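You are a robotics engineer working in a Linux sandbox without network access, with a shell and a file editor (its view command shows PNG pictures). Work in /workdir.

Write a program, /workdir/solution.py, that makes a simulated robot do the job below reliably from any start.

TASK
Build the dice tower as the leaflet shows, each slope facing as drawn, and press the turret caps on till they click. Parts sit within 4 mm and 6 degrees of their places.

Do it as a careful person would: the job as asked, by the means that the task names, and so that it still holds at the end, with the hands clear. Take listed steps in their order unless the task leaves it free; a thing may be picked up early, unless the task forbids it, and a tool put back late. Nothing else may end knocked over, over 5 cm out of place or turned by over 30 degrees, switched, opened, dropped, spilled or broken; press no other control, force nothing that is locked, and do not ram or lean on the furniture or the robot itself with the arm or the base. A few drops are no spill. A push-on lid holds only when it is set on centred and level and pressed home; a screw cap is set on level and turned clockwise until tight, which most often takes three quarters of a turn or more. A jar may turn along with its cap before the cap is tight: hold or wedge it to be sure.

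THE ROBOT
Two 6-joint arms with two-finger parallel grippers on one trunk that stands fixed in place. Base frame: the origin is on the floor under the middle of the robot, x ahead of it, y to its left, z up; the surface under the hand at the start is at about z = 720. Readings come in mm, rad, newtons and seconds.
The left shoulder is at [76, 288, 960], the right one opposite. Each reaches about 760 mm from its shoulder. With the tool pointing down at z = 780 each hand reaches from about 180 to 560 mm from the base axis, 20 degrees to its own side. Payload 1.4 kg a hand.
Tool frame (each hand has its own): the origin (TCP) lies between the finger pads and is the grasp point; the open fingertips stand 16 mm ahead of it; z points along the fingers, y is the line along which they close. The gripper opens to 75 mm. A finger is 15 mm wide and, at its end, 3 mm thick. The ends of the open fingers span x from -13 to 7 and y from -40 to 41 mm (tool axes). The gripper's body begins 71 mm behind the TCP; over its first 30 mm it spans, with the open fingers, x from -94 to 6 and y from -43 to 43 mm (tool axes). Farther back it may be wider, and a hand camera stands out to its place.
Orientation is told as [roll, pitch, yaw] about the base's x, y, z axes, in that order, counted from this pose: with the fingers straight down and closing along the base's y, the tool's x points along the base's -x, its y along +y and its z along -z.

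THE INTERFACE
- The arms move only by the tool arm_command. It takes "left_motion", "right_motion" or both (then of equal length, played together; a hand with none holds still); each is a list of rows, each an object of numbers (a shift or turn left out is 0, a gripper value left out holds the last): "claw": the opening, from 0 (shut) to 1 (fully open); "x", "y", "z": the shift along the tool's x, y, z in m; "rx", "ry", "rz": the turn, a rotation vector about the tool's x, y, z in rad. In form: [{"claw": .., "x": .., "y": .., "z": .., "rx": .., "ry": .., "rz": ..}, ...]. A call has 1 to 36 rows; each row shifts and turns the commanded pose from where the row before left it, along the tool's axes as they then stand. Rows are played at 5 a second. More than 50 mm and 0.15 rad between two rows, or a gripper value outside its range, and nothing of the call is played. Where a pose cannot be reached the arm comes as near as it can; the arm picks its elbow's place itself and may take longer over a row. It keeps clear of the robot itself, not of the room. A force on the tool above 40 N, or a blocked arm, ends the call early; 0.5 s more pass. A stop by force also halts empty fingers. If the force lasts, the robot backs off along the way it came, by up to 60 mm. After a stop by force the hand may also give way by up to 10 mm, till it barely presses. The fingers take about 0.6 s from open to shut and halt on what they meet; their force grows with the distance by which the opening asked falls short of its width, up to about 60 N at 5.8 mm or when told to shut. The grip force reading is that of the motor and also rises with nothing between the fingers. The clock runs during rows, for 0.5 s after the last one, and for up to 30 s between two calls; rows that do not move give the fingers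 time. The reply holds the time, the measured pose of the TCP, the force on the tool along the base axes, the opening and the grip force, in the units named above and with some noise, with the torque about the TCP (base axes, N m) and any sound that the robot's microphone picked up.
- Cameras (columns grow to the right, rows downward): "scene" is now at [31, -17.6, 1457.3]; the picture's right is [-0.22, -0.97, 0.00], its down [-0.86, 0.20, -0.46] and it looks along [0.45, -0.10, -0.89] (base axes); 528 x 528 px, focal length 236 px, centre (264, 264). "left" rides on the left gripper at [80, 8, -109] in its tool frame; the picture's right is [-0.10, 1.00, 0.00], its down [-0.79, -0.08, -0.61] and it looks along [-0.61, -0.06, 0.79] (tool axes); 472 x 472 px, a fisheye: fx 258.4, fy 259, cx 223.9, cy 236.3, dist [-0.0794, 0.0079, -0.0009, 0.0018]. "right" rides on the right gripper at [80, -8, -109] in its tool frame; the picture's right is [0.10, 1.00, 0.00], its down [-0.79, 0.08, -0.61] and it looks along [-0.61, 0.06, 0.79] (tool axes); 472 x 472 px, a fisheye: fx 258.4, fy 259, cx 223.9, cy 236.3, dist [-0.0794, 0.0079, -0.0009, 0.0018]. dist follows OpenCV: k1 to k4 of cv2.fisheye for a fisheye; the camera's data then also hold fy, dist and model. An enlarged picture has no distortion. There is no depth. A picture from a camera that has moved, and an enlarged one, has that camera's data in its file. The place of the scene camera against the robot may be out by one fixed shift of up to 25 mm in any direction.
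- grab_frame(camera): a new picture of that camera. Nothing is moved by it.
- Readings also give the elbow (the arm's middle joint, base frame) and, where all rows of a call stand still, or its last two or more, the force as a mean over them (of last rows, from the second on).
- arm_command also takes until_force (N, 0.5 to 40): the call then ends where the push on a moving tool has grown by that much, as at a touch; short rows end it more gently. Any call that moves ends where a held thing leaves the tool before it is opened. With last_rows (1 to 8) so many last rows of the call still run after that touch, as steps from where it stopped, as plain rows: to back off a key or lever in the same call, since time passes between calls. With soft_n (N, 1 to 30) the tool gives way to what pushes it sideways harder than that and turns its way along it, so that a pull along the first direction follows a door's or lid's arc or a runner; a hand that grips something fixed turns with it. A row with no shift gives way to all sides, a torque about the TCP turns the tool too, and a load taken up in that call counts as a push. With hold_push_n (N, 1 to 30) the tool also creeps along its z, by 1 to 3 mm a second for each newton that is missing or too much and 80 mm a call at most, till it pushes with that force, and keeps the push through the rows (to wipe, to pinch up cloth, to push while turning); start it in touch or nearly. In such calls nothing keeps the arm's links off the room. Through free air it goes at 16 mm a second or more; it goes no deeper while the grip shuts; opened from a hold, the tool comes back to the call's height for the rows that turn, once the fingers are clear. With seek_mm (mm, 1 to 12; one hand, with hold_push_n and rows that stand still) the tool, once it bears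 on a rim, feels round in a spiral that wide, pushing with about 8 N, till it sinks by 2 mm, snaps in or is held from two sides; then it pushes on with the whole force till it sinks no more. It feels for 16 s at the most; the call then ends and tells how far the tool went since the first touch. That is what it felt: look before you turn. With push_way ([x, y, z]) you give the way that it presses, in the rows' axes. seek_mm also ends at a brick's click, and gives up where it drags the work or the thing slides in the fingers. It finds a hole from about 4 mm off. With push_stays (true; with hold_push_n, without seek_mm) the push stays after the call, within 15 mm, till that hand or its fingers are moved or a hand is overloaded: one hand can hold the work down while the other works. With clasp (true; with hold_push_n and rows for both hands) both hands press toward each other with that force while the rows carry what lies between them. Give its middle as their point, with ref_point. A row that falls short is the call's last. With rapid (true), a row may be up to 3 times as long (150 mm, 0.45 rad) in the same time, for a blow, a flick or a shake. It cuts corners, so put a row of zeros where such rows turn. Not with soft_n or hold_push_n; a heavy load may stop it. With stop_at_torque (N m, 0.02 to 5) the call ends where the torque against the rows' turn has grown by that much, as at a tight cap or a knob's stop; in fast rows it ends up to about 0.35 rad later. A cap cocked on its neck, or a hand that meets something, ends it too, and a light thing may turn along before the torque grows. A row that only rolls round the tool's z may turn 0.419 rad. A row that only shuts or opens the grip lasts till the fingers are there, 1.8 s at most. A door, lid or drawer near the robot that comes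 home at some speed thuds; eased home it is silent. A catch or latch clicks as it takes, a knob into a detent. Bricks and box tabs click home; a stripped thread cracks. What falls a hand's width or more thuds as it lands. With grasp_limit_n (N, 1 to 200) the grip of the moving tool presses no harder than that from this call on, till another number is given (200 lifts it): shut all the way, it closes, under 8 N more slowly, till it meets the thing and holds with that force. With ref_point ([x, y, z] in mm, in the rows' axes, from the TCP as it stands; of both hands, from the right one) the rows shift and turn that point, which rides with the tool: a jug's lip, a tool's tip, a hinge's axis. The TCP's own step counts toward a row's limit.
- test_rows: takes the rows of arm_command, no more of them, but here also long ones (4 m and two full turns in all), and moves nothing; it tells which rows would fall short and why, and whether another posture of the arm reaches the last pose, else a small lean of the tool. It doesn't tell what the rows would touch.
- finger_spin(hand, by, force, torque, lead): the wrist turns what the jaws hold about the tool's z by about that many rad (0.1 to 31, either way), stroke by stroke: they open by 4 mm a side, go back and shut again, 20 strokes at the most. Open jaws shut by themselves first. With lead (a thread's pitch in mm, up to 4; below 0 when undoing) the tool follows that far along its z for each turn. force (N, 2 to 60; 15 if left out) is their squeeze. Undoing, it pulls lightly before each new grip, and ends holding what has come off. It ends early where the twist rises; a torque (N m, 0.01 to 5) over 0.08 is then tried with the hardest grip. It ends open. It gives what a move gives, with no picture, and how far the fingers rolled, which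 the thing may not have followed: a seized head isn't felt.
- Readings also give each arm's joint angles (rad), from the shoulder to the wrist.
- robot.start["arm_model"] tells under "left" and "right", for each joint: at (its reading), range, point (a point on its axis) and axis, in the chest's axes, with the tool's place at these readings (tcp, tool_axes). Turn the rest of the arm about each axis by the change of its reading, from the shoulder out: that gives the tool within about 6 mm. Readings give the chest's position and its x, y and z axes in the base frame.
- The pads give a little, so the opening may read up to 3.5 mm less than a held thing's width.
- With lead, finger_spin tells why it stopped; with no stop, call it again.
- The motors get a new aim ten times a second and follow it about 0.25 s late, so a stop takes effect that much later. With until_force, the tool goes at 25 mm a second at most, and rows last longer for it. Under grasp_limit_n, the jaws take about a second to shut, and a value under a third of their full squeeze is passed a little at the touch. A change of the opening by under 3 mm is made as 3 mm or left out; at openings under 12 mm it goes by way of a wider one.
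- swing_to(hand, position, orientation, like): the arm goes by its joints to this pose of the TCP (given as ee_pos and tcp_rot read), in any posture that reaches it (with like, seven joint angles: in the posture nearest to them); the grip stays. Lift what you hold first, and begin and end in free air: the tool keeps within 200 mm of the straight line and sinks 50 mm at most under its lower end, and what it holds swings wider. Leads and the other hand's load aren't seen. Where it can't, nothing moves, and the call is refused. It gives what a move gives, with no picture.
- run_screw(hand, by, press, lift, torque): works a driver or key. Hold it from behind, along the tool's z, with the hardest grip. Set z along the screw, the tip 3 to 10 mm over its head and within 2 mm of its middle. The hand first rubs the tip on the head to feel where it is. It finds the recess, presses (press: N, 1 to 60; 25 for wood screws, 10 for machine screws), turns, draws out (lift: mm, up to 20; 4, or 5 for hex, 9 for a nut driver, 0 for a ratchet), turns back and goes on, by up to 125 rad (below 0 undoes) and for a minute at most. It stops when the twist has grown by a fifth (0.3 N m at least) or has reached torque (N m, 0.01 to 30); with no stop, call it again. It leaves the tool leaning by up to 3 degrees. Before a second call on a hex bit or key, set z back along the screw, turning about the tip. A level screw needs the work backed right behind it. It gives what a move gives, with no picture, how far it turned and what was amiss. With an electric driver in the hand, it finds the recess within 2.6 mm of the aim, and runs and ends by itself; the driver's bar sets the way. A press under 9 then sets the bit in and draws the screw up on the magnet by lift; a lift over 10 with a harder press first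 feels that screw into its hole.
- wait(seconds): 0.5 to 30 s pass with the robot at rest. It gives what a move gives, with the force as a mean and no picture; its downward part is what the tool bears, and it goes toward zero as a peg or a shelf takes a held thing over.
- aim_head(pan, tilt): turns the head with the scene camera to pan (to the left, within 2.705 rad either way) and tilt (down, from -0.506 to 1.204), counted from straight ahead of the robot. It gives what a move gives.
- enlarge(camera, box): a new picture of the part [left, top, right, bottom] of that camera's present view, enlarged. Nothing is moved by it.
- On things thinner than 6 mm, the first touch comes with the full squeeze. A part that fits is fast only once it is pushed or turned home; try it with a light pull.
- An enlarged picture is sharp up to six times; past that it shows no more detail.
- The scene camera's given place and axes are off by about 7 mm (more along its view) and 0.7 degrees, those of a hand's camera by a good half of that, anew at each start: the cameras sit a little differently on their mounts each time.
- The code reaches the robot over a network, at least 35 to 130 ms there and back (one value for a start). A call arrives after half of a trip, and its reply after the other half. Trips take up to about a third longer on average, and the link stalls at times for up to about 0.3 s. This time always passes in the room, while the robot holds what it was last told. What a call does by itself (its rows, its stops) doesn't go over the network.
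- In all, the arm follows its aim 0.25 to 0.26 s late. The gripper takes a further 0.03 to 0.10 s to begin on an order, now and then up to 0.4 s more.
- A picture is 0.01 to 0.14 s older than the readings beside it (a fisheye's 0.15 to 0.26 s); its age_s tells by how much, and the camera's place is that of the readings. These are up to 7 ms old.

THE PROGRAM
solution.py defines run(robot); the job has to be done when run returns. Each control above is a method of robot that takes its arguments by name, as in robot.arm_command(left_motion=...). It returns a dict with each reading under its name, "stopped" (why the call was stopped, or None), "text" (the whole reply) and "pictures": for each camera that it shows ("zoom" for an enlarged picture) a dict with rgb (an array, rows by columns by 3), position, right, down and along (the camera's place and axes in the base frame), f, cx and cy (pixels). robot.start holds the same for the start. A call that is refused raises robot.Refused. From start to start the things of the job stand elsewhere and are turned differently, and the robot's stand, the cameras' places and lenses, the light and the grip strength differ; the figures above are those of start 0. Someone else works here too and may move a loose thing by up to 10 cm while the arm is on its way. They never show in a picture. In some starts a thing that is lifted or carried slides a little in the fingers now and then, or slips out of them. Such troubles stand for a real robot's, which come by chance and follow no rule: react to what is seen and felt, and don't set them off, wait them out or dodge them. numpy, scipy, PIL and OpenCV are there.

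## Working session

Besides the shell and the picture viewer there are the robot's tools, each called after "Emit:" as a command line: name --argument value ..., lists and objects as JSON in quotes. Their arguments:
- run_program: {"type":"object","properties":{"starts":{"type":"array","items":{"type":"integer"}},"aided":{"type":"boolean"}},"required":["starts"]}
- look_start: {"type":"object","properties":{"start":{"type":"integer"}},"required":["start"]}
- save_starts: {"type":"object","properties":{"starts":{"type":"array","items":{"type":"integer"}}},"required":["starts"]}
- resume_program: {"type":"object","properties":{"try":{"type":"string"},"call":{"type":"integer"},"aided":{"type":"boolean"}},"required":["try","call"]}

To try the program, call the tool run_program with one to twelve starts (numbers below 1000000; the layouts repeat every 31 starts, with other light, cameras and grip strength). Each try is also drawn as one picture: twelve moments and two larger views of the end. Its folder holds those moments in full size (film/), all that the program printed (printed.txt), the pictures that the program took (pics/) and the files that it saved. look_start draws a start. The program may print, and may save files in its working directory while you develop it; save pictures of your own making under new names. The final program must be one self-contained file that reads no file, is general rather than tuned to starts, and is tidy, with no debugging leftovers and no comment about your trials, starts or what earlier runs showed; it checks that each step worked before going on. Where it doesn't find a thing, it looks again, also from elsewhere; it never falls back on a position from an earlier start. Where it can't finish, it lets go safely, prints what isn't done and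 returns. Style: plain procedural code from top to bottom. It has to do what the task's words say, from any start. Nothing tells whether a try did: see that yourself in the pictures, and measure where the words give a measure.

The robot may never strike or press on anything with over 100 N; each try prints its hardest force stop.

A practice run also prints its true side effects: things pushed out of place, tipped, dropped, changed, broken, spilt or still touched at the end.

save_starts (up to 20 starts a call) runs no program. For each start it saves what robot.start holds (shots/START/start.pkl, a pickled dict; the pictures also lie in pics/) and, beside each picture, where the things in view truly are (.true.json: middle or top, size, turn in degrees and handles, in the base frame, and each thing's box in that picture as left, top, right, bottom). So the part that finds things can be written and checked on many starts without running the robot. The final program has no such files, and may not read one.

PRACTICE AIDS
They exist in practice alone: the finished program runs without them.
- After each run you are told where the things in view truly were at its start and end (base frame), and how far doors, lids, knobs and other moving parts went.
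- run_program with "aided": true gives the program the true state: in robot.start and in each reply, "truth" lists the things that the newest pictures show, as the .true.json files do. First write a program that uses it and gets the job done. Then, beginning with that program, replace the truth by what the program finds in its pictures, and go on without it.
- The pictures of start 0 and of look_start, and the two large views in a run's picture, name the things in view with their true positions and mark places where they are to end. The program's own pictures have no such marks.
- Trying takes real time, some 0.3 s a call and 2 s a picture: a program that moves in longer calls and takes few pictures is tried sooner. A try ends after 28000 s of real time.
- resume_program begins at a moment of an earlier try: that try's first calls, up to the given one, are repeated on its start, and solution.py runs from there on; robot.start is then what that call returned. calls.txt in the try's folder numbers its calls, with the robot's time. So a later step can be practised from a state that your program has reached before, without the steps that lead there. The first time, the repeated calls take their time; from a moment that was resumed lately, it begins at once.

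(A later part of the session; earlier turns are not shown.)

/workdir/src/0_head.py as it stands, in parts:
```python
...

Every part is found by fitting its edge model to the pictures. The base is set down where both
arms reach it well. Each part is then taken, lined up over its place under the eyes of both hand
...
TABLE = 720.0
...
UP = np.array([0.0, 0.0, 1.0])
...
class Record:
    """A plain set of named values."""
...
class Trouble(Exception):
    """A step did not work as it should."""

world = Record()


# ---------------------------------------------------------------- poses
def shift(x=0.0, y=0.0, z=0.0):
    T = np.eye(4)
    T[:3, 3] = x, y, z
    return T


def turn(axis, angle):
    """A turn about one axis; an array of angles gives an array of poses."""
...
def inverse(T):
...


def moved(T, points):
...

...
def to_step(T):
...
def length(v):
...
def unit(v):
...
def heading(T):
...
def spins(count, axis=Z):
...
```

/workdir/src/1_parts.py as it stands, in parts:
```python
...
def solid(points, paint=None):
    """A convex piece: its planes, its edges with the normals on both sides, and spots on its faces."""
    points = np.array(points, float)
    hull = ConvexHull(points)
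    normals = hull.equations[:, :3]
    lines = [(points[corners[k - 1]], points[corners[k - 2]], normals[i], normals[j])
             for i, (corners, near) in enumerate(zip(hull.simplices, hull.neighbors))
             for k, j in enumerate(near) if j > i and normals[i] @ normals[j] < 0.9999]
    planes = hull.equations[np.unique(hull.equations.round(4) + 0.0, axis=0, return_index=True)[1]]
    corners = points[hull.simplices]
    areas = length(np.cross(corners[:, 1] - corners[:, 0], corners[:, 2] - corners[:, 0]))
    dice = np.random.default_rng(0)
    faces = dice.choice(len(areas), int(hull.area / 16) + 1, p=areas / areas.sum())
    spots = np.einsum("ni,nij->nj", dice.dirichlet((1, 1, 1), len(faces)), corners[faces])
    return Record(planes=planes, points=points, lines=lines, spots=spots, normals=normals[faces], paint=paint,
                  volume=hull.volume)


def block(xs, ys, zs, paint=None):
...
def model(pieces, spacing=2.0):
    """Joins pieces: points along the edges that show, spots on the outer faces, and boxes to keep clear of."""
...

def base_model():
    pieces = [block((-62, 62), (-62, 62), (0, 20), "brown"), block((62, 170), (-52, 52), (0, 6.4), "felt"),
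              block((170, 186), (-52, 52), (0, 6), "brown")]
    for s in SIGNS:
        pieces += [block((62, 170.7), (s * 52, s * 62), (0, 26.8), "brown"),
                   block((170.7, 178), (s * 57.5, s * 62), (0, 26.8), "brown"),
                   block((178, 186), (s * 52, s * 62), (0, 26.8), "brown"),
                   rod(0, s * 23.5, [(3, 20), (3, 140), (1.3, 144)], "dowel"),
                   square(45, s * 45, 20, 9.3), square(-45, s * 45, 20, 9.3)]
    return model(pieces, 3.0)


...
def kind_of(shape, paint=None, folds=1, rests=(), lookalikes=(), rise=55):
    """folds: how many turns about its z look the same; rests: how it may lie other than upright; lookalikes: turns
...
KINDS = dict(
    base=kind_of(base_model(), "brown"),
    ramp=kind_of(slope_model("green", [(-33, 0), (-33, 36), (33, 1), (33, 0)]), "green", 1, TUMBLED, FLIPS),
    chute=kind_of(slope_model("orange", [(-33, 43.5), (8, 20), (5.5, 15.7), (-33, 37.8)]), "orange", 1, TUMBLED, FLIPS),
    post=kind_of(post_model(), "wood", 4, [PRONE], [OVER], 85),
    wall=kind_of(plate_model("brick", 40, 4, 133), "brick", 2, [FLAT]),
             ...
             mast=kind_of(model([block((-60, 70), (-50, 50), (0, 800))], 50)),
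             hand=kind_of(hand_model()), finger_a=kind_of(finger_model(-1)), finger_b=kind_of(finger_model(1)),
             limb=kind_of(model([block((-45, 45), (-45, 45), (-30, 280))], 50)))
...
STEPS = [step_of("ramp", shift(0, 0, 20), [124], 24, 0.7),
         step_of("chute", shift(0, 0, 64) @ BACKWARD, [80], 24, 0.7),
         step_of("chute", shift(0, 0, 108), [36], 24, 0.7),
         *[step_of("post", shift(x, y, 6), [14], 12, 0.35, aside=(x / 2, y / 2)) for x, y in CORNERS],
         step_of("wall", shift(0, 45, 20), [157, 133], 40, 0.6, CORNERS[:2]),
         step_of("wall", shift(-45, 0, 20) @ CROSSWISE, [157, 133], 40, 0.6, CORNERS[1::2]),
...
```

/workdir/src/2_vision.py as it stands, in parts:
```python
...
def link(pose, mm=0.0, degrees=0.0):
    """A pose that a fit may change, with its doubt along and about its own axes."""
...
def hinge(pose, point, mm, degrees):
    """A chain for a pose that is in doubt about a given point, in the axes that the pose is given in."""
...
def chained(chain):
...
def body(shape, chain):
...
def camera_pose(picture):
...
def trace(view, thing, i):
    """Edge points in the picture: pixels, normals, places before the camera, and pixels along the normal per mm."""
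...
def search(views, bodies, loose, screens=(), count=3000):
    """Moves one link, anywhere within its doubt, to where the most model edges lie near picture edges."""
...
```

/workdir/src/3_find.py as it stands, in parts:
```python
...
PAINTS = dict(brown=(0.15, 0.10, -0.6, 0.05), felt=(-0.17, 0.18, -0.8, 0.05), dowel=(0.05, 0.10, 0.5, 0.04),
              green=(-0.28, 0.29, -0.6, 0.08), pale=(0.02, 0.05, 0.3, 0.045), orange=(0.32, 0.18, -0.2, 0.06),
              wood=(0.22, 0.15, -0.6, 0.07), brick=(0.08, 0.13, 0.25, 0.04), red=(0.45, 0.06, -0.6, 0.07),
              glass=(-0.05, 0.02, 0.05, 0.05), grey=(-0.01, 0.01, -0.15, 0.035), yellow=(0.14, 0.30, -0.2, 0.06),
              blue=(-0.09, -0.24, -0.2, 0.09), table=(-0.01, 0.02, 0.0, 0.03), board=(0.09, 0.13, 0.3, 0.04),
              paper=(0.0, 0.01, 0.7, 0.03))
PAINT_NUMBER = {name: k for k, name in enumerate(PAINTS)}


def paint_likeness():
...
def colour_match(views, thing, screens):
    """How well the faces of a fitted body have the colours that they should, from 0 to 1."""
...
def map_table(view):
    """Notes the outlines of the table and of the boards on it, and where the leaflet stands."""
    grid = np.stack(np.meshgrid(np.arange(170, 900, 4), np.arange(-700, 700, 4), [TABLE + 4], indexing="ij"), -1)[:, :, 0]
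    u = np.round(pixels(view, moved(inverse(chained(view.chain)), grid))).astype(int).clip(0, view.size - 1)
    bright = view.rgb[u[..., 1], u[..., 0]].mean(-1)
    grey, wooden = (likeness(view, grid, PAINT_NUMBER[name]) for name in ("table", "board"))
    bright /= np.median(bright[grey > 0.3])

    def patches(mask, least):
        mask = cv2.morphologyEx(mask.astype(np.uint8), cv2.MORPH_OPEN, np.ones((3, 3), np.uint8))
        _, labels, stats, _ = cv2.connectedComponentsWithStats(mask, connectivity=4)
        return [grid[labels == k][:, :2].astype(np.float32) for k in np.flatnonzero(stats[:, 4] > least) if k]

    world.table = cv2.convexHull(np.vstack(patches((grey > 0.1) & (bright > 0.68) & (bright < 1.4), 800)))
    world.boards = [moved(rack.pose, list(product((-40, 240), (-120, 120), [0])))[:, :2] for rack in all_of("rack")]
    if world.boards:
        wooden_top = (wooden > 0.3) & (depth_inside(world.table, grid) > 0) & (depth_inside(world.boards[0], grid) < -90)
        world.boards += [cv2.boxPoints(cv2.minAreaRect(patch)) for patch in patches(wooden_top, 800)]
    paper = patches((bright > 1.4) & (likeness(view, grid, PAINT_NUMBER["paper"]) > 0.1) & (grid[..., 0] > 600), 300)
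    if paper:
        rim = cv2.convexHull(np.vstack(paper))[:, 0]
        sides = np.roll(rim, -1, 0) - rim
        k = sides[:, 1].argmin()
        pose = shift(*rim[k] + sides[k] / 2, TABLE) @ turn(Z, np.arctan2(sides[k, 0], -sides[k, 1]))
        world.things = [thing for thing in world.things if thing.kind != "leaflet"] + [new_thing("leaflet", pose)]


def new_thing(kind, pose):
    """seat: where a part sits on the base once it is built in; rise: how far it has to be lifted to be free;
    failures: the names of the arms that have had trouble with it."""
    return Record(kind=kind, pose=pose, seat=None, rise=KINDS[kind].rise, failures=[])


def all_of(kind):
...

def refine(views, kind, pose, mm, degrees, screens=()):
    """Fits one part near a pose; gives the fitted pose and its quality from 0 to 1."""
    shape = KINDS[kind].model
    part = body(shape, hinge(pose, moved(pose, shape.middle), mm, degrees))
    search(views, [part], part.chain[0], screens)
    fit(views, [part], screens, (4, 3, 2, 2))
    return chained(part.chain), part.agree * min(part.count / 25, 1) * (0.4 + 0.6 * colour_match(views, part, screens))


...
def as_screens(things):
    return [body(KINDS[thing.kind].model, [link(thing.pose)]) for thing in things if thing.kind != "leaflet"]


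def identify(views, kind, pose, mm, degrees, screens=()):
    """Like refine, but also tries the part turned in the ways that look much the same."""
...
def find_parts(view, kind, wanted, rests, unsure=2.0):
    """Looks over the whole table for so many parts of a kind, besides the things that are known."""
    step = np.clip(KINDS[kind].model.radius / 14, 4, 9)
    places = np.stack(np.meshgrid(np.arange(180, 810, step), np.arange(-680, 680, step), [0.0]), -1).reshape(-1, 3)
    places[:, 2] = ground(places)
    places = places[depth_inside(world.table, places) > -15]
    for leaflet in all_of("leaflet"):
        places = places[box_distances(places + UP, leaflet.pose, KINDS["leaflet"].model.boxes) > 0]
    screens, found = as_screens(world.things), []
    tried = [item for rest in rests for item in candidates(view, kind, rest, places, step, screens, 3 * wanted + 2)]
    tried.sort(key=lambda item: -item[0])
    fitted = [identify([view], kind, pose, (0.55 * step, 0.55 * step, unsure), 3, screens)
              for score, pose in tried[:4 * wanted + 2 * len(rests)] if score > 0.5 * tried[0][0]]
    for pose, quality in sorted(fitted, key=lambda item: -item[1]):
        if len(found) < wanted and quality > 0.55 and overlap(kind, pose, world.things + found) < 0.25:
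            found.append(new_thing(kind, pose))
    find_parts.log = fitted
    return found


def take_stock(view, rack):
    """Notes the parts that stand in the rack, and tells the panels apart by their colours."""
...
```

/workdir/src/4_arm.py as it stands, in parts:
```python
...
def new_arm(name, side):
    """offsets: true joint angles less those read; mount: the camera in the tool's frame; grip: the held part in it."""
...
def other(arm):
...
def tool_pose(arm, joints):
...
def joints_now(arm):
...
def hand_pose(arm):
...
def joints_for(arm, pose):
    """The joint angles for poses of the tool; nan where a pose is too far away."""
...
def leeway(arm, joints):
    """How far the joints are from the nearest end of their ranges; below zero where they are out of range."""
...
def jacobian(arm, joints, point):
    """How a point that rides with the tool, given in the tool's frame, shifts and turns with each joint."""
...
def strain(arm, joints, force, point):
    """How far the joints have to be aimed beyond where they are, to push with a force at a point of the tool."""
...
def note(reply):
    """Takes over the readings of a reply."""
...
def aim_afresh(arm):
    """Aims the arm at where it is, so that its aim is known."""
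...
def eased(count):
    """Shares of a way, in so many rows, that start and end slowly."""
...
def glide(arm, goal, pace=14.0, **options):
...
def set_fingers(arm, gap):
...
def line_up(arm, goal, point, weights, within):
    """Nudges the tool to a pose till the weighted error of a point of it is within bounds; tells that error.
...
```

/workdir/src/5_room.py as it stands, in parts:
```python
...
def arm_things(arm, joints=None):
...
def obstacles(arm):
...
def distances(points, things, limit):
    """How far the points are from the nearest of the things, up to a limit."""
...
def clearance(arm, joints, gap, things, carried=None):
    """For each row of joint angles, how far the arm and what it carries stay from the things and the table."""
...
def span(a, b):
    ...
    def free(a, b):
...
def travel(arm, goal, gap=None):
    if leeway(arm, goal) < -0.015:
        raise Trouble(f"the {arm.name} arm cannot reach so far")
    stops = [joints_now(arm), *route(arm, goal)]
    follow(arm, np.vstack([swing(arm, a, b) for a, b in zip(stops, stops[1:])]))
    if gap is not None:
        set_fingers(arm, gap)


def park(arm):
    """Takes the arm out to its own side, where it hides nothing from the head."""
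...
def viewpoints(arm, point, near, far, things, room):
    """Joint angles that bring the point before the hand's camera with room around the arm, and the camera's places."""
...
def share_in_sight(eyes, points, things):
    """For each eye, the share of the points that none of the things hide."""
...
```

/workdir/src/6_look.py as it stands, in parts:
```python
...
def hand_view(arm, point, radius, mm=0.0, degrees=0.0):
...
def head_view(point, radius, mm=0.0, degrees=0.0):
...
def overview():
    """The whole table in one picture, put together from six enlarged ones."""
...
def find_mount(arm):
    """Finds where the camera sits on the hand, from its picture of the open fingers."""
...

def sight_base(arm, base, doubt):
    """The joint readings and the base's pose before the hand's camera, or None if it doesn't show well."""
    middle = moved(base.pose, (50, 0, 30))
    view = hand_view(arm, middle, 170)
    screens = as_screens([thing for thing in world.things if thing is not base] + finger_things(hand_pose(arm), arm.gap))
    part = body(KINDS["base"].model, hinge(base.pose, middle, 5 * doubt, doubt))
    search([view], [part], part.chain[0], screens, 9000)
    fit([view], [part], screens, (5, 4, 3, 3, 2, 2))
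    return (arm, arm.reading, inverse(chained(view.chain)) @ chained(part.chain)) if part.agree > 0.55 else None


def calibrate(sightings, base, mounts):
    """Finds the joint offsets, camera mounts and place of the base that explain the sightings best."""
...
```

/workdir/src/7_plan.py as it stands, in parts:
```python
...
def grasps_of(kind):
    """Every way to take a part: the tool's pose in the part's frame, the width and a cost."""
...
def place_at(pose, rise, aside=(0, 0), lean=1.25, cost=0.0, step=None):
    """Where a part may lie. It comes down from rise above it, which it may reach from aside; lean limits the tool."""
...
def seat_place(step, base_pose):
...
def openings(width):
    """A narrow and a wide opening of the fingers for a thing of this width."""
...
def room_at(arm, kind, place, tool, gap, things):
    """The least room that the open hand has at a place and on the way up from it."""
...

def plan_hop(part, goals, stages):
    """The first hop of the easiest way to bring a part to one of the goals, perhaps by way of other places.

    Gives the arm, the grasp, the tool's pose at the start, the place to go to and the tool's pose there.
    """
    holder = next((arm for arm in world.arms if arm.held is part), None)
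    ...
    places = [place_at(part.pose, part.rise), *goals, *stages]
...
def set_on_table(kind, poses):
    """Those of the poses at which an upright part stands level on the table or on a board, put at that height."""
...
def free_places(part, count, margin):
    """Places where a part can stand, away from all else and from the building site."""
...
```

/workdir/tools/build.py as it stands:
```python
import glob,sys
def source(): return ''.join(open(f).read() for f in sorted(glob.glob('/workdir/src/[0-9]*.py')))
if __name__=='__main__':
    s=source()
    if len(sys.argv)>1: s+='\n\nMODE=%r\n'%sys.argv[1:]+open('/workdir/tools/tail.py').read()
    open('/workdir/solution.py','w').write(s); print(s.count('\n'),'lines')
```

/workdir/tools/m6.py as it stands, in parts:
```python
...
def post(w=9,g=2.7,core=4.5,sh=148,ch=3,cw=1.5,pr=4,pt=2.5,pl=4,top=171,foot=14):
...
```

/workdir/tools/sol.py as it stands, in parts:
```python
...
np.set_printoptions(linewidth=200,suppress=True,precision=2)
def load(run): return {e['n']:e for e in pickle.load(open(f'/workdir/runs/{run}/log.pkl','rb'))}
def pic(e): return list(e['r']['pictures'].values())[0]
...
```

```bash
cd /workdir && python3 - <<'E'
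s=open('src/3_find.py').read()
s=s.replace('''        k = sides[:, 1].argmin()
        pose = shift(*rim[k] + sides[k] / 2, TABLE) @ turn(Z, np.arctan2(sides[k, 0], -sides[k, 1]))
''','''        k = sides[:, 1].argmin()
        pose = shift(*rim[k], TABLE) @ turn(Z, np.arctan2(sides[k, 0], -sides[k, 1]))
        local = moved(inverse(pose), np.c_[np.vstack(paper), np.zeros(sum(map(len, paper)))])
        foot = local[local[:, 0] < 30, 1]
        pose = pose @ shift(0, (foot.min() + foot.max()) / 2)
''')
s=s.replace('''    return chained(part.chain), part.agree * min(part.count / 25, 1) * (0.4 + 0.6 * colour_match(views, part, screens))
''','''    quality = part.agree * min(part.count / 25, 1) * (0.4 + 0.6 * colour_match(views, part, screens))
    return untwisted(kind, chained(part.chain), pose), quality
''')
s=s.replace('''def refine(views''','''def untwisted(kind, pose, before):
    """The turn of a round part about its own axis cannot be seen, so it is left as it was before."""
    return pose @ turn(Z, -to_step(inverse(before) @ pose)[5]) if KINDS[kind].folds > 4 else pose


def refine(views''')
s=s.replace("    find_parts.log = fitted\n","")
s=s.replace('''for thing in things if thing.kind != "leaflet"]


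def identify''','''for thing in things if thing.kind not in UNSEEN]


def identify''')
s=s.replace('''PAINT_NUMBER = {name: k for k, name in enumerate(PAINTS)}
''','''PAINT_NUMBER = {name: k for k, name in enumerate(PAINTS)}
UNSEEN = ("leaflet", "mast", "clutter")
''')
open('src/3_find.py','w').write(s)
s=open('src/1_parts.py').read()
s=s.replace('''             hand=kind_of''','''             clutter=kind_of(model([block((180, 900), (-700, 700), (0, 160))], 200)),
             hand=kind_of''')
s=s.replace("int(hull.area / 16) + 1","min(int(hull.area / 16) + 1, 12000)")
open('src/1_parts.py','w').write(s)
s=open('src/6_look.py').read()
s+='''

def calibrate_arms(base):
    """Looks at the base from several postures of each arm, and learns from that where the hands truly are."""
    for arm in world.arms:
        find_mount(arm)
    mounts, sightings = [arm.mount for arm in world.arms], []
    for arm in world.arms:
        postures, _ = viewpoints(arm, moved(base.pose, (50, 0, 30)), 280, 420, obstacles(arm), 45)
        apart, seen = span(postures, joints_now(arm)).max() - span(postures, joints_now(arm)), 0
        for _ in range(10):
            posture = postures[apart.argmax()]
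            apart = span(postures, posture) if not seen else np.minimum(apart, span(postures, posture))
            travel(arm, posture)
            sighting = sight_base(arm, base, 3 if not seen else 1.5)
            if sighting:
                sightings.append(sighting)
                calibrate(sightings, base, mounts)
                seen += 1
            if seen == 6:
                break
        park(arm)
        if seen < 3:
            raise Trouble(f"the {arm.name} hand's camera does not find the base")


def calibrate_head(view, base, rack, base_as_seen):
    """Shifts the head's camera so that it sees the base where the hands have found it."""
    correction = shift(*base.pose[:2, 3], 0) @ turn(Z, heading(base.pose) - heading(base_as_seen)) @ shift(
        *-base_as_seen[:2, 3], TABLE - base_as_seen[2, 3])
    view.chain, rough = hinge(correction @ world.head, base.pose[:3, 3], 5, 0.8), correction @ rack.pose
    bodies = [body(KINDS["base"].model, [link(base.pose)]),
              body(KINDS["full_rack"].model, [link(shift(*rough[:2, 3], TABLE) @ turn(Z, heading(rough)), (8, 8, 0), (0, 0, 1.5))])]
    search([view], bodies[:1], view.chain[0])
    search([view], bodies[1:], bodies[1].chain[0])
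    fit([view], bodies)
    world.head, rack.pose = chained(view.chain), chained(bodies[1].chain)
    view.chain = [link(world.head)]
'''
open('src/6_look.py','w').write(s)
E
cat > src/8_track.py <<'E'


# ---------------------------------------------------------------- keeping track of the parts

def the_base():
    return all_of("base")[0]


def built_in():
    return [thing for thing in world.things if thing.seat is not None]


def loose_parts():
    return [thing for thing in world.things if thing.kind in HOLDS and thing.kind != "base" and thing.seat is None
            and all(thing is not arm.held for arm in world.arms)]


def set_pose(part, pose):
    part.pose = pose
    if part.kind == "base":
        for thing in built_in():
            thing.pose = pose @ thing.seat


def middle_of(part):
    return moved(part.pose, KINDS[part.kind].model.middle)


def screens_besides(*parts):
    things = world.things + [thing for arm in world.arms for thing in arm_things(arm)]
    return as_screens([thing for thing in things if thing not in parts])


def gap_between(kind, a, b):
    """How far apart two poses of a part are in mm and degrees, counting turns that look the same as none."""
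    middle = KINDS[kind].model.middle
    angle = min(length(to_step(inverse(a @ spin) @ b)[3:]) for spin in spins(KINDS[kind].folds))
    if KINDS[kind].folds > 4:
        angle = np.arccos(min(a[:3, 2] @ b[:3, 2], 1))
    return length(moved(a, middle) - moved(b, middle)), np.degrees(angle)


def find_again(view, part, mm, degrees, good=0.55):
    """Looks for a part near where it was, and then a little farther off; tells whether it is there."""
    screens = screens_besides(part)
    for wider in (1, 3):
        pose, quality = identify([view], part.kind, part.pose, np.multiply(mm, wider), degrees * wider, screens)
        if quality > good:
            set_pose(part, pose)
            return True
    return False


def search_table(view):
    """Looks for all parts that are not accounted for."""
    for kind in ("crown", "chute", "ramp", "cap", "post", "fence", "gate", "wall", "window"):
        upright, *others = KINDS[kind].rests
        for rests in ([upright, *others],) if kind == "cap" else ([upright], others):
            missing = sum(step.kind == kind for step in STEPS) - len(all_of(kind))
            if missing > 0:
                world.things += find_parts(view, kind, missing, rests)


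def find_tower(view):
    """Looks over the whole table for the base with all that has been built on it."""
    base, parts = the_base(), built_in()
    pieces = [solid(moved(part.seat, piece.points), piece.paint) for part in parts for piece in KINDS[part.kind].model.solids]
    KINDS["tower"] = kind_of(model(base_pieces() + pieces, 4.0), "brown")
    known = world.things
    world.things = [thing for thing in known if thing.kind in ("rack", "leaflet")]
    found = find_parts(view, "tower", 1, [np.eye(4)])
    world.things = known
    if not found:
        raise Trouble("the base is not to be seen")
    set_pose(base, found[0].pose)


def survey():
    """With the arms out of the way, checks where everything is and looks for what has gone astray."""
    for arm in world.arms:
        park(arm)
    view = overview()
    if all(arm.held is not the_base() for arm in world.arms) and not find_again(view, the_base(), (3, 3, 1), 1):
        find_tower(view)
    for part in loose_parts():
        edges = KINDS[part.kind].model.edges
        in_view = share_in_sight(world.head[None, :3, 3], moved(part.pose, edges[::len(edges) // 40 + 1]),
                                 [thing for thing in world.things if thing is not part and thing.kind not in UNSEEN])[0]
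        if not find_again(view, part, (3, 3, 1.5), 2.5, 0.5) and in_view > 0.5:
            world.things.remove(part)
    search_table(view)


def look_around():
    """Looks for missing parts with the hands' cameras, where the head may not see them."""
    for arm, (x, y) in product(world.arms, ((330, 0), (560, 0), (330, 330), (560, 330))):
        if len([thing for thing in world.things if thing.kind in HOLDS]) > len(STEPS):
            break
        park(other(arm))
        point = np.array([x, y * arm.side, TABLE])
        postures, eyes = viewpoints(arm, point, 300, 420, obstacles(arm), 50)
        if len(postures):
            travel(arm, postures[(unit(eyes - point)[:, 2] + world.dice.uniform(0, 0.3, len(eyes))).argmax()])
            search_table(hand_view(arm, point, 230))


def first_survey():
    """Finds the base and the rack, calibrates the arms and the cameras on them, and finds the loose parts."""
    for tilt in (1.0, 0.92, 1.08):
        world.robot.aim_head(pan=0.0, tilt=tilt)
        note(world.robot.wait(seconds=0.5))
        world.head = camera_pose(world.robot.grab_frame(camera="scene")["pictures"]["scene"])
        view = overview()
        map_table(view)
        found = [part for kind in ("base", "full_rack") for part in find_parts(view, kind, 1, [np.eye(4)], 12)]
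        if len(found) == 2:
            break
    else:
        raise Trouble("the base and the rack are not to be seen")
    base, rack = found
    base_as_seen, clutter = base.pose, new_thing("clutter", shift(0, 0, TABLE))
    world.things += [base, rack, clutter]
    calibrate_arms(base)
    world.things.remove(clutter)
    view = overview()
    calibrate_head(view, base, rack, base_as_seen)
    rack.kind = "rack"
    map_table(view)
    take_stock(view, rack)
    for part in loose_parts():
        find_again(view, part, (2, 2, 1), 2)
    search_table(view)
E
cat > src/9_job.py <<'E'


# ---------------------------------------------------------------- taking and setting down

def lifted(pose, height):
    return shift(0, 0, height) @ pose


def even_weights(upright=1.0, span=25.0):
    """How much an error counts along and about the room's axes."""
    return np.diag([1, 1, upright, 25, 25, span])


def look_at_part(arm, part, mm, degrees, good=0.55):
    return find_again(hand_view(arm, middle_of(part), KINDS[part.kind].model.radius + 25), part, mm, degrees, good)


def check_grip(arm):
    """Sees how the part lies in the fingers. Raises Trouble if it is gone."""
    part = arm.held
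    if not look_at_part(arm, part, 2, 2.5, 0.45):
        raise Trouble(f"the {part.kind} is not in the fingers as it was")
    arm.grip = inverse(hand_pose(arm)) @ part.pose


def take(arm, part, grasp, tool):
    """Takes a part with the tool at the given pose, and lifts it free."""
    planned, hold = part.pose, inverse(part.pose) @ tool
    narrow, wide = openings(grasp.width)
    others = [thing for thing in obstacles(arm) if thing is not part]
    room = [room_at(arm, part.kind, place_at(part.pose, part.rise), tool, gap, others) for gap in (narrow, wide)]
    set_fingers(arm, wide if room[1] > min(3, room[0] - 0.5) else narrow)
    travel(arm, joints_for(arm, lifted(tool, part.rise)))
    for height, mm, degrees in ((part.rise, (4, 4, 2), 3), (0, 1.5, 1.5)):
        if not look_at_part(arm, part, mm, degrees):
            raise Trouble(f"the {part.kind} is not where it was")
        apart, turned = gap_between(part.kind, planned, part.pose)
        if apart > 12 or turned > 12:
            raise Replan
        line_up(arm, lifted(part.pose @ hold, height), (0, 0, PAD), even_weights(0.3 if height else 1), 1.2 if height else 0.9)
        if height:
            glide(arm, lifted(part.pose @ hold, 2), free=False)
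    set_fingers(arm, 0)
    if not max(grasp.width - 4, 0.4) < arm.gap < grasp.width + 3:
        raise Trouble(f"the fingers have missed the {part.kind}")
    arm.held, arm.grip = part, inverse(hold)
    glide(arm, lifted(hand_pose(arm), part.rise), 10, free=False)
    part.rise = KINDS[part.kind].rise
    check_grip(arm)


def let_go(arm, rise):
    """Takes all strain off the arm, opens the fingers and draws them up."""
    arm.held = None
    follow(arm, [joints_now(arm)], free=False)
    set_fingers(arm, openings(arm.gap + 1.5)[0])
    glide(arm, lifted(hand_pose(arm), rise), free=False)


def same_turn(kind, pose, like):
    """The pose of a part, turned in the way that looks the same and comes nearest to another pose."""
    turned = pose @ spins(KINDS[kind].folds)
    return untwisted(kind, turned[np.einsum("nij,ij->n", turned[:, :3, :3], like[:3, :3]).argmax()], like)


def set_down(arm, place, tool):
    part = arm.held
    travel(arm, joints_for(arm, lifted(tool, place.rise)))
    check_grip(arm)
    goal = same_turn(part.kind, place.pose, part.pose) @ inverse(arm.grip)
    glide(arm, lifted(goal, 9))
    line_up(arm, lifted(goal, 7), arm.grip[:3, 3], np.diag([0.3, 0.3, 0.5, 50, 50, 20]), 1.3)
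    glide(arm, lifted(goal, -5), 4, free=False)
    let_go(arm, place.rise)
    if not look_at_part(arm, part, (3, 3, 2), 3):
        raise Trouble(f"the {part.kind} does not stand as it was set down")


# ---------------------------------------------------------------- building a part in

def post_watch(arm, step):
    """Brings the other hand to where its camera sees best how the held part meets its seat."""
    watcher, part = other(arm), arm.held
    seat = same_turn(part.kind, the_base().pose @ step.seat, part.pose)
    hovering = new_thing(part.kind, lifted(seat, step.entries[-1] + 4))
    postures = joints_for(arm, np.array([pose @ inverse(arm.grip) for pose in (hovering.pose, seat)]))
    point, edges = hovering.pose[:3, 3], KINDS[part.kind].model.edges
    lower = edges[edges[:, 2] < 30]
    marks = moved(hovering.pose, lower[::len(lower) // 30 + 1])
    marks = np.vstack([marks, marks[::2] * (1, 1, 0) + (point[2] - 3) * UP])
    working = [thing for joints in postures if leeway(arm, joints) > -0.1 for thing in arm_things(arm, joints)]
    options, eyes = viewpoints(watcher, point, 190, 380, obstacles(watcher) + working, 50)
    if len(options):
        screens = [thing for thing in world.things if thing is not part and thing.kind not in UNSEEN] + working[:5]
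        own = unit((tool_pose(arm, postures[0]) @ arm.mount)[:3, 3] - point)
        worth = (share_in_sight(eyes, marks, screens) + 0.5 * length(np.cross(unit(eyes - point), own))
                 - length(eyes - point) / 900 - span(options, joints_now(watcher)) / 6000)
        travel(watcher, options[worth.argmax()])


def look_at_work(arm, part, point):
    """Fits a part and the tower together, in the pictures of all three cameras. Tells how well the part fits."""
    base, parts, radius = the_base(), built_in(), max(KINDS[part.kind].model.radius + 15, 80)
    views = [hand_view(arm, point, radius), hand_view(other(arm), point, radius, 2.5, 0.5), head_view(point, 130, 2.5, 0.3)]
    stand = hinge(base.pose, point, 2.0, 0.5)
    tower = [body(KINDS["base"].model, stand)] + [
        body(KINDS[thing.kind].model, stand + hinge(thing.seat, thing.seat[:3, 3], 0.3, 0.4)) for thing in parts]
    work = body(KINDS[part.kind].model, hinge(part.pose, middle_of(part), 2.0, 2.0))
    screens = screens_besides(base, part, *parts)
    for view, loose in zip(views, (stand[0], views[1].chain[0], views[2].chain[0])):
        search([view], tower, loose, screens + [work], 2000)
    search(views, [work], work.chain[0], screens + tower)
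    fit(views, tower + [work], screens, (4, 3, 2, 2))
    if np.average([item.agree for item in tower], weights=[item.count + 1 for item in tower]) < 0.45:
        raise Trouble("the tower is not where it was")
    for thing, fitted in zip(parts, tower[1:]):
        thing.seat = chained(fitted.chain[2:])
    set_pose(base, chained(stand))
    part.pose = untwisted(part.kind, chained(work.chain), part.pose)
    return work.agree


def entry_pose(step, part, height):
    """The pose for a part at a height over its seat, allowing for how the posts that guide it lean."""
    nominal = np.array([(x, y, 165.0) for x, y in step.guides])
    lean = np.eye(4)
    if len(nominal):
        tops = np.array([moved(post.seat, (0, 0, 159)) for post in all_of("post")])
        tops = tops[length(tops - nominal[:, None]).argmin(1)]
        a, b = ((points - points.mean(0)) @ (1, 1j, 0) for points in (nominal, tops))
        lean = shift(*tops.mean(0)[:2]) @ turn(Z, np.angle(np.vdot(a, b) + 1)) @ shift(*-nominal.mean(0)[:2])
    return same_turn(part.kind, the_base().pose @ lean @ lifted(step.seat, height), part.pose)


def height_over(step, part):
    return moved(inverse(the_base().pose), part.pose[:3, 3])[2] - step.seat[2, 3]


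def hover_at(arm, step, entry):
    """Lines the held part up just over an entry, such that turning the shoulder alone leads it in."""
    part = arm.held
    for _ in range(4):
        if look_at_work(arm, part, entry_pose(step, part, entry)[:3, 3]) < 0.45:
            raise Trouble(f"the {part.kind} is not in the fingers as it was")
        arm.grip = inverse(hand_pose(arm)) @ part.pose
        joints, foot = joints_for(arm, entry_pose(step, part, entry) @ inverse(arm.grip)), arm.grip[:3, 3]
        if leeway(arm, joints) < -0.01:
            raise Trouble(f"the {arm.name} arm cannot hold the {part.kind} over its place")
        sink = jacobian(arm, joints, foot)[:3, 1]
        goal = tool_pose(arm, joints + np.eye(6)[1] * 3.5 / sink[2])
        weights = even_weights(0.25, max(step.span, 4))
        weights[:2, 2] = -sink[:2] / sink[2]
        far = length(moved(goal, foot) - part.pose[:3, 3])
        if far > 12:
            glide(arm, lifted(goal, 2), 10)
        error = line_up(arm, goal, foot, weights, step.within)
        if far < 4 and error < 2 * step.within:
            break
    return sink[2]


def push_on(arm, force, point):
    """Pushes with a force from where the tool is."""
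    return follow(arm, [joints_now(arm)], beyond=strain(arm, joints_now(arm), np.array(force, float), point), free=False)


def lower_to(arm, step, height):
    """Slides the held part down to a height over its seat, and eases it on where it sticks. Tells if it got there."""
    part, stalls = arm.held, 0
    while stalls < 3:
        before = height_over(step, part)
        if before < height + (1.5 if height == 0 else 3):
            return True
        next_height = max(before - 30, height - (3 if height == 0 else 0))
        glide(arm, entry_pose(step, part, next_height) @ inverse(arm.grip), 7, free=False)
        if before - height_over(step, part) < max(0.3 * (before - next_height), 1):
            stalls += 1
            for angle in np.arange(4) * np.pi / 2 + stalls * np.pi / 4:
                push_on(arm, (1.8 * np.cos(angle), 1.8 * np.sin(angle), -4 - 2 * stalls), arm.grip[:3, 3])
                if before - height_over(step, part) > 4:
                    break
    return False


def press_cap(arm, step):
    """Presses harder and harder till the cap clicks."""
    for force in (6, 11, 16, 21, 26, 31):
        if "click" in push_on(arm, (0, 0, -force), arm.grip[:3, 3])["text"]:
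            return True
    return height_over(step, arm.held) < 0.7


def slide_in(arm, step):
    """Leads the held part through its entries and down to its seat. Tells if it got there."""
    for entry, then in zip(step.entries, [height + 8 for height in step.entries[1:]] + [0]):
        sink = hover_at(arm, step, entry)
        depth = height_over(step, arm.held) - entry + 5
        follow(arm, joints_now(arm) - np.outer(eased(3), np.eye(6)[1]) * depth / sink, free=False)
        if step.kind == "cap":
            return lower_to(arm, step, 4) and press_cap(arm, step)
        if not lower_to(arm, step, then):
            return False
    push_on(arm, (0, 0, -6), arm.grip[:3, 3])
    return True


def build_in(arm, place, tool):
    part, step = arm.held, place.step
    travel(arm, joints_for(arm, shift(*place.aside, place.rise) @ tool))
    check_grip(arm)
    post_watch(arm, step)
    for _ in range(3):
        if slide_in(arm, step):
            break
        glide(arm, lifted(hand_pose(arm), step.entries[0] + 14 - height_over(step, part)), 8, free=False)
    else:
        raise Trouble(f"the {part.kind} does not go into its place")
    part.rise = place.rise
    let_go(arm, min(place.rise, 150 - step.seat[2, 3] if step.kind in ("ramp", "chute") else 70) + 10)
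    quality = look_at_work(arm, part, middle_of(part))
    seat = inverse(the_base().pose) @ part.pose
    apart, turned = gap_between(part.kind, step.seat, seat)
    if quality < 0.4 or apart > 3 or turned > 4:
        raise Trouble(f"the {part.kind} does not sit right")
    part.seat = seat


# ---------------------------------------------------------------- the job

def hop(part, goals):
    """Moves a part one hop toward one of the goals; tells whether it is there."""
    stages = free_places(part, 25 if part.kind == "cap" else 60, 25 if part.kind == "base" else 40)
    arm, grasp, start, place, end = plan_hop(part, goals, stages)
    try:
        park(other(arm))
        if arm.held is None:
            take(arm, part, grasp, start)
        (build_in if place.step else set_down)(arm, place, end)
    except Trouble:
        part.failures.append(arm.name)
        raise
    return place in goals


def back_off(arm):
    """After trouble: keeps a part that is truly held, else opens the fingers, and rises clear of things."""
    if arm.held is not None and not look_at_part(arm, arm.held, 4, 5, 0.45):
        arm.held = None
    if arm.held is not None:
        arm.grip = inverse(hand_pose(arm)) @ arm.held.pose
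    elif arm.gap < OPEN - 10:
        set_fingers(arm, openings(arm.gap)[0])
    for _ in range(8):
        higher = joints_for(arm, lifted(hand_pose(arm), 25))
        if leeway(arm, higher) < 0 or clearance(arm, joints_now(arm)[None], arm.gap, obstacles(arm), arm.held)[0] > 18:
            break
        glide(arm, lifted(hand_pose(arm), 25), free=False)


def persist(action, *arguments):
    """Repeats an action till it says that it is done, and takes stock anew after each trouble."""
    troubles, upset = 0, False
    for _ in range(20):
        try:
            if upset:
                for arm in world.arms:
                    back_off(arm)
                survey()
                upset = False
            if action(*arguments):
                return
        except Replan:
            continue
        except Trouble as trouble:
            troubles, upset = troubles + 1, True
            print(trouble)
            if troubles > 6:
                raise
    raise Trouble("no progress")


def building_sites():
    """Places for the base where both arms reach every seat, with what stands in the way of each."""
    sites = np.array([shift(x, y) @ turn(Z, yaw) for x, y, yaw in product(
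        (340, 360, 380, 400), (-90, -70, -50, -30, -10), (-0.35, -0.22, -0.08))])
    found = []
    for pose in set_on_table("base", sites):
        there = [new_thing("base", pose)]
        in_the_way = [part for part in loose_parts()
                      if distances(moved(part.pose, KINDS[part.kind].model.corners), there, 99).min() < 45]
        awkward = length((pose[:2, 3] - (360, -45)) / 60) + abs(heading(pose) + 0.22) * 3
        found.append((len(in_the_way) + awkward, pose, in_the_way))
    if not found:
        raise Trouble("there is no level place to build on")
    return min(found, key=lambda item: item[0])[1:]


def ready_base():
    """One step toward having the base on the building site; tells whether it is there."""
    base = the_base()
    world.site, in_the_way = building_sites()
    part = next((arm.held for arm in world.arms if arm.held), None) or (in_the_way + [base])[0]
    if part is not base:
        handy = [place for place in free_places(part, 200, 45) if min(
            length(place.pose[:2, 3] - arm.root[:2, 3]) for arm in world.arms) < 400]
        hop(part, handy[:30])
        return False
    apart, turned = gap_between("base", base.pose, world.site)
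    if apart < 20 and turned < 7 and all(arm.held is None for arm in world.arms):
        return True
    hop(base, [place_at(world.site, KINDS["base"].rise)])
    return False


def do_step(step):
    """One hop toward having a step done; tells whether it is."""
    parts = [thing for thing in all_of(step.kind) if thing.seat is None]
    if not parts:
        look_around()
        raise Trouble(f"a {step.kind} is missing")
    seat = seat_place(step, the_base().pose)
    part = min(parts, key=lambda thing: (all(arm.held is not thing for arm in world.arms), thing.rise == KINDS[step.kind].rise,
                                         len(thing.failures) // 2, length(middle_of(thing) - seat.pose[:3, 3])))
    return hop(part, [seat])


def set_up(robot):
    world.robot, world.lenses, world.dice = robot, robot.start["pictures"], np.random.default_rng(0)
    world.arms = [new_arm("left", 1), new_arm("right", -1)]
    world.things, world.boards = [new_thing("mast", shift(0, 0, TABLE))], []
    world.grasps = {kind: grasps_of(kind) for kind in HOLDS}
    note(robot.start)
    for arm in world.arms:
        arm.mount = inverse(hand_pose(arm)) @ camera_pose(world.lenses[arm.name])
    for arm in world.arms:
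        aim_afresh(arm)
        park(arm)


def run(robot):
    to_do = list(STEPS)
    try:
        set_up(robot)
        first_survey()
        persist(ready_base)
        while to_do:
            persist(do_step, to_do[0])
            to_do.pop(0)
        for arm in world.arms:
            park(arm)
    except Trouble as trouble:
        print(f"Stopped: {trouble}. Not built in: {', '.join(step.kind for step in to_do)}.")
E
python3 - <<'E'
s=open('/workdir/src/0_head.py').read()
s=s.replace('''

world = Record()''','''

class Replan(Exception):
    """A part lies otherwise than the plan assumed."""


world = Record()''')
open('/workdir/src/0_head.py','w').write(s)
s=open('/workdir/src/1_parts.py').read()
s=s.replace("def base_model():","def base_pieces():").replace("    return model(pieces, 3.0)\n","    return pieces\n").replace('kind_of(base_model(), "brown")','kind_of(model(base_pieces(), 3.0), "brown")')
open('/workdir/src/1_parts.py','w').write(s)
E
cat > tools/tail.py <<'E'
import pickle, time, traceback, os
OPT = dict(m.split('=') for m in MODE if '=' in m)
D = Record(n=0, t=0.0, depth=0, trace=open('trace.txt', 'w', buffering=1), states={}, last=None, t0=time.time(), readings=[])
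def say(*a): D.trace.write('%4d %6.1f %s%s\n' % (D.n, D.t, ' ' * D.depth, ' '.join(str(x) for x in a)))
def fmt(v, k=1): return '[' + ' '.join('%.*f' % (k, x) for x in np.ravel(v)) + ']'
class Logged:
    def __init__(self, robot): self.robot = robot; self.start = robot.start; self.Refused = robot.Refused
    def __getattr__(self, name):
        def call(**kw):
            r = getattr(self.robot, name)(**kw); D.n += 1
            if 'time' in r:
                D.t = r['time']; D.last = r
                D.readings.append((D.n, name, {k: v for k, v in r.items() if k not in ('pictures', 'text', 'truth')}, [a.aim for a in getattr(world, 'arms', [])]))
                odd = {k: v for k, v in r.items() if not k.startswith(('left', 'right', 'chest', 'head', 'time', 'text', 'pictures', 'truth')) and v is not None}
                if odd: say('!!', odd)
            if r.get('truth') and name == 'enlarge': D.truth = r['truth']
            return r
        return call
def state(*extra):
    return pickle.dumps((D.n, {k: v for k, v in world.__dict__.items() if k not in ('robot', 'lenses', 'grasps')}, extra))
def flat(x):
    if isinstance(x, Record): return ('R', {k: flat(v) for k, v in x.__dict__.items()}, id(x))
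    if isinstance(x, (list, tuple)): return ('L' if isinstance(x, list) else 'T', [flat(v) for v in x])
    return ('V', x)
def unflat(x, seen):
    if x[0] == 'R':
        if x[2] not in seen: seen[x[2]] = Record(); seen[x[2]].__dict__.update({k: unflat(v, seen) for k, v in x[1].items()})
        return seen[x[2]]
    if x[0] in 'LT': return (list if x[0] == 'L' else tuple)(unflat(v, seen) for v in x[1])
    return x[1]
def snap(name, args):
    w = Record(**{k: v for k, v in world.__dict__.items() if k not in ('robot', 'lenses', 'grasps')})
    with open('states.pkl', 'ab') as f: pickle.dump((D.n, D.t, name, getattr(D, 'step', -1), flat([w, list(args)])), f)
def brief(x):
    if isinstance(x, Record):
        if hasattr(x, 'side'): return x.name
        if hasattr(x, 'failures'): return '%s@%s' % (x.kind, fmt([*x.pose[:3, 3], np.degrees(heading(x.pose)), np.degrees(np.arccos(min(x.pose[2, 2], 1)))], 0))
        if hasattr(x, 'entries'): return 'step%d' % [i for i, s in enumerate(STEPS) if s.kind == x.kind and np.allclose(s.seat, x.seat)][0]
        if hasattr(x, 'aside'): return 'place%s' % fmt([*x.pose[:3, 3], np.degrees(heading(x.pose))], 0)
        if hasattr(x, 'width'): return 'grasp%s' % fmt([*moved(x.pose, (0, 0, PAD)), x.width], 0)
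        return ''
    if isinstance(x, np.ndarray) and x.shape == (4, 4): return 'T%s' % fmt([*x[:3, 3], np.degrees(np.arccos(np.clip(-x[2, 2], -1, 1)))], 0)
    if isinstance(x, (float, np.floating)): return '%.2f' % x
    if isinstance(x, (bool, np.bool_, int, str)): return str(x)
    if isinstance(x, tuple): return ' '.join(brief(v) for v in x)
    return ''
def hook(name, before=True, after=None, keep=False):
    inner = globals()[name]
    def outer(*a, **k):
        if name == 'do_step': D.step = STEPS.index(a[0])
        if keep: snap(name, a)
        if before: say(name, brief(a))
        D.depth += 1; t0 = time.process_time(); n0 = D.n; p0 = [x.pose.copy() for x in a if hasattr(x, 'failures')]
        try: r = inner(*a, **k)
        except (Trouble, Replan) as e:
            if not hasattr(e, 'told'): e.told = True; say('RAISE', name, repr(e))
            raise
        finally: D.depth -= 1
        if after: say('=', name, after(r, a, Record(cpu=time.process_time() - t0, calls=D.n - n0, p0=p0)))
        return r
    globals()[name] = outer
def change(a, b): s = to_step(inverse(a) @ b); return fmt(b[:3, 3] - a[:3, 3]) + fmt(np.degrees(a[:3, :3] @ s[3:]))
for name in ('take', 'set_down', 'build_in', 'survey', 'back_off', 'look_around', 'find_tower', 'let_go', 'post_watch', 'hover_at', 'first_survey'): hook(name, keep=name in ('survey', 'post_watch'))
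for name in ('do_step', 'ready_base'): hook(name, keep=True)
hook('plan_hop', False, lambda r, a, i: brief(r) + ' q' + fmt(joints_for(r[0], r[2]), 2) + fmt(joints_for(r[0], r[4]), 2) + ' cpu %.1f' % i.cpu, True)
hook('line_up', False, lambda r, a, i: '%.2f in %d' % (r, i.calls))
hook('lower_to', True, lambda r, a, i: '%s h %.1f' % (r, height_over(a[1], a[0].held)))
hook('push_on', False, lambda r, a, i: fmt(a[1]) + ' z %.1f F' % hand_pose(a[0])[2, 3] + fmt(r.get(a[0].name + '_mean force', r[a[0].name + '_contact_force'])))
hook('set_fingers', False, lambda r, a, i: '%.1f -> %.1f' % (a[1], a[0].gap))
hook('route', False, lambda r, a, i: '%s %d cpu %.1f' % (a[0].name, len(r), i.cpu))
hook('sight_base', False, lambda r, a, i: bool(r))
hook('calibrate_arms', False, lambda r, a, i: ' '.join(fmt(x.offsets * 1e3, 0) for x in world.arms))
hook('search_table', False, lambda r, a, i: ' '.join(brief(t) for t in loose_parts()) + ' cpu %.1f' % i.cpu)
_identify, _fit, _follow = identify, fit, follow
def identify(*a, **k):
    r = _identify(*a, **k); D.q = getattr(D, 'q', [])[-1:] + [r[1]]; return r
def fit(views, bodies, *a, **k):
    _fit(views, bodies, *a, **k); D.fit = ' '.join('%.0f/%d' % (b.agree * 100, b.count) for b in bodies)
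def follow(arm, path, *a, **k):
    r = _follow(arm, path, *a, **k)
    if OPT.get('moves'): say('.', arm.name, len(path), 'miss', fmt(hand_pose(arm)[:3, 3] - tool_pose(arm, np.array(path[-1]))[:3, 3]), fmt((joints_now(arm) - path[-1]) * 1e3, 0))
    return r
hook('look_at_part', False, lambda r, a, i: '%s q %.2f %s' % (r, D.q[-1], change(i.p0[0], a[1].pose)), True)
hook('look_at_work', False, lambda r, a, i: '%s d %s in base %s cpu %.1f' % (D.fit, change(i.p0[0], a[1].pose), fmt(to_step(inverse(the_base().pose) @ a[1].pose) * (1, 1, 1, 57.3, 57.3, 57.3)), i.cpu), True)
_run = run
def run(robot):
    robot = Logged(robot); first = 0
    try:
        if 'resume' in OPT:
            folder, n = OPT['resume'].split(':'); folder = '/workdir/runs/' + folder
            world.lenses = pickle.load(open(folder + '/lenses.pkl', 'rb')); world.grasps = {kind: grasps_of(kind) for kind in HOLDS}; world.robot = robot
            pickle.dump(world.lenses, open('lenses.pkl', 'wb'))
            with open(folder + '/states.pkl', 'rb') as f:
                while True:
                    s = pickle.load(f)
                    if s[0] == int(n) and s[2] in ('do_step', 'ready_base'): break
            world.__dict__.update(unflat(s[4], {})[0].__dict__); D.n, D.t, first = s[0], s[1], s[3]
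        else:
            pickle.dump(robot.start['pictures'], open('lenses.pkl', 'wb'))
            if 'steps' not in OPT: return _run(robot)
            set_up(robot); first_survey(); first = -1
        if first < 0: persist(ready_base)
        for k in eval('list(%s)' % OPT.get('steps', 'range(17)')):
            if k >= first: persist(do_step, STEPS[k])
        for arm in world.arms: park(arm)
    except Trouble as e: print('Stopped', e)
    except Exception: print(traceback.format_exc()[-700:]); say(traceback.format_exc())
    finally:
        pickle.dump(D.readings, open('readings.pkl', 'wb')); print('calls', D.n, 'sim', D.t, 'real %.0f cpu %.0f' % (time.time() - D.t0, time.process_time()))
E
python3 tools/build.py 'steps=range(4)' moves=1 && python3 -c "
import time; t=time.time(); exec(open('/workdir/solution.py').read().split('MODE=')[0]); print(time.time()-t)"; python3 -m pyflakes solution.py 2>&1 | head
```

```text
1947 lines
1.605332612991333
python3.13: No module named pyflakes
```

```bash
cd /workdir && wc -l src/*.py tools/tail.py
```

```text
   96 src/0_head.py
  209 src/1_parts.py
  211 src/2_vision.py
  237 src/3_find.py
  205 src/4_arm.py
  136 src/5_room.py
  117 src/6_look.py
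  140 src/7_plan.py
  132 src/8_track.py
  352 src/9_job.py
  109 tools/tail.py
 1944 total
```

Emit:
run_program --starts '[0,5]'

```text
start 0: the program ran to its end; ended at 250 s after 122 calls; force stops 0; side effects: none; picture: runs/013_start0/film.png
truly, at the start (base frame, mm): dice tower base middle [489.0, -139.0, 792.0], turned -96.0 degrees; dice ramp middle [275.0, 116.0, 750.0], turned -111.0 degrees; dice chute middle [539.0, 379.0, 742.0], turned 117.0 degrees; dice chute middle [289.0, -110.0, 742.0], turned 1.0 degrees; corner post middle [296.0, -352.0, 813.0], turned -85.0 degrees; corner post middle [300.0, -407.0, 813.0], turned -85.0 degrees; corner post middle [304.0, -462.0, 813.0], turned -85.0 degrees; corner post middle [309.0, -517.0, 813.0], turned -85.0 degrees; wall panel middle [475.0, -338.0, 794.0], turned 5.0 degrees; wall panel middle [484.0, -448.0, 794.0], turned 5.0 degrees; gate panel middle [488.0, -502.0, 794.0], turned 5.0 degrees; window panel middle [479.0, -393.0, 794.0], turned 5.0 degrees; tower crown middle [561.0, 169.0, 739.0], turned 80.0 degrees; end fence middle [364.0, -387.0, 745.0], turned -85.0 degrees; turret cap middle [375.0, -83.0, 731.0], turned 178.0 degrees; turret cap middle [426.0, 151.0, 739.0], turned 17.0 degrees
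truly, at the end (base frame, mm): dice tower base middle [489.0, -139.0, 792.0], turned -96.0 degrees; dice ramp middle [275.0, 116.0, 750.0], turned -111.0 degrees; dice chute middle [539.0, 379.0, 742.0], turned 117.0 degrees; dice chute middle [349.0, 403.0, 742.0], turned -14.0 degrees; corner post middle [296.0, -352.0, 813.0], turned -85.0 degrees; corner post middle [300.0, -407.0, 813.0], turned -85.0 degrees; corner post middle [304.0, -462.0, 813.0], turned -85.0 degrees; corner post middle [309.0, -517.0, 813.0], turned -85.0 degrees; wall panel middle [475.0, -338.0, 794.0], turned 5.0 degrees; wall panel middle [484.0, -448.0, 794.0], turned 5.0 degrees; gate panel middle [488.0, -502.0, 794.0], turned 5.0 degrees; window panel middle [479.0, -393.0, 794.0], turned 5.0 degrees; tower crown middle [561.0, 169.0, 739.0], turned 80.0 degrees; end fence middle [364.0, -387.0, 745.0], turned -85.0 degrees; turret cap middle [375.0, -83.0, 731.0], turned 178.0 degrees; turret cap middle [426.0, 151.0, 739.0], turned 17.0 degrees
no way to take the cap
no way to take the cap
no way to take the cap
no way to take the cap
the cap is not where it was
no way to take the cap
no way to take the cap
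Stopped no way to take the cap
calls 122 sim 249.5 real 528 cpu 86

start 5: the program ran to its end; ended at 371 s after 177 calls; force stops 0; side effects: none; picture: runs/013_start5/film.png
truly, at the start (base frame, mm): dice tower base middle [589.0, -4.0, 792.0], turned 72.0 degrees; dice ramp middle [362.0, 478.0, 742.0], turned -176.0 degrees; dice chute middle [360.0, 305.0, 750.0], turned 169.0 degrees; dice chute middle [392.0, 69.0, 742.0], turned -22.0 degrees; corner post middle [343.0, -240.0, 813.0], turned -91.0 degrees; corner post middle [342.0, -295.0, 813.0], turned -91.0 degrees; corner post middle [341.0, -350.0, 813.0], turned -91.0 degrees; corner post middle [339.0, -405.0, 813.0], turned -91.0 degrees; wall panel middle [523.0, -244.0, 794.0], turned -1.0 degrees; wall panel middle [521.0, -354.0, 794.0], turned -1.0 degrees; gate panel middle [519.0, -409.0, 794.0], turned -1.0 degrees; window panel middle [522.0, -299.0, 794.0], turned -1.0 degrees; tower crown middle [553.0, 291.0, 741.0], turned 82.0 degrees; end fence middle [407.0, -281.0, 745.0], turned -91.0 degrees; turret cap middle [742.0, 326.0, 731.0], turned 0.0 degrees; turret cap middle [430.0, 350.0, 739.0], turned -30.0 degrees
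truly, at the end (base frame, mm): dice tower base middle [589.0, -4.0, 792.0], turned 72.0 degrees; dice ramp middle [362.0, 478.0, 742.0], turned -176.0 degrees; dice chute middle [360.0, 305.0, 750.0], turned 169.0 degrees; dice chute middle [392.0, 69.0, 742.0], turned -22.0 degrees; corner post middle [343.0, -240.0, 813.0], turned -91.0 degrees; corner post middle [342.0, -295.0, 813.0], turned -91.0 degrees; corner post middle [341.0, -350.0, 813.0], turned -91.0 degrees; corner post middle [339.0, -405.0, 813.0], turned -91.0 degrees; wall panel middle [523.0, -244.0, 794.0], turned -1.0 degrees; wall panel middle [521.0, -354.0, 794.0], turned -1.0 degrees; gate panel middle [519.0, -409.0, 794.0], turned -1.0 degrees; window panel middle [522.0, -299.0, 794.0], turned -1.0 degrees; tower crown middle [553.0, 291.0, 741.0], turned 82.0 degrees; end fence middle [407.0, -281.0, 745.0], turned -91.0 degrees; turret cap middle [742.0, 326.0, 731.0], turned 0.0 degrees; turret cap middle [430.0, 350.0, 739.0], turned -30.0 degrees
the base is not where it was
the base is not where it was
the base is not where it was
the base is not where it was
the base is not where it was
the base is not where it was
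the base is not where it was
Stopped the base is not where it was
calls 177 sim 370.4 real 677 cpu 60
```

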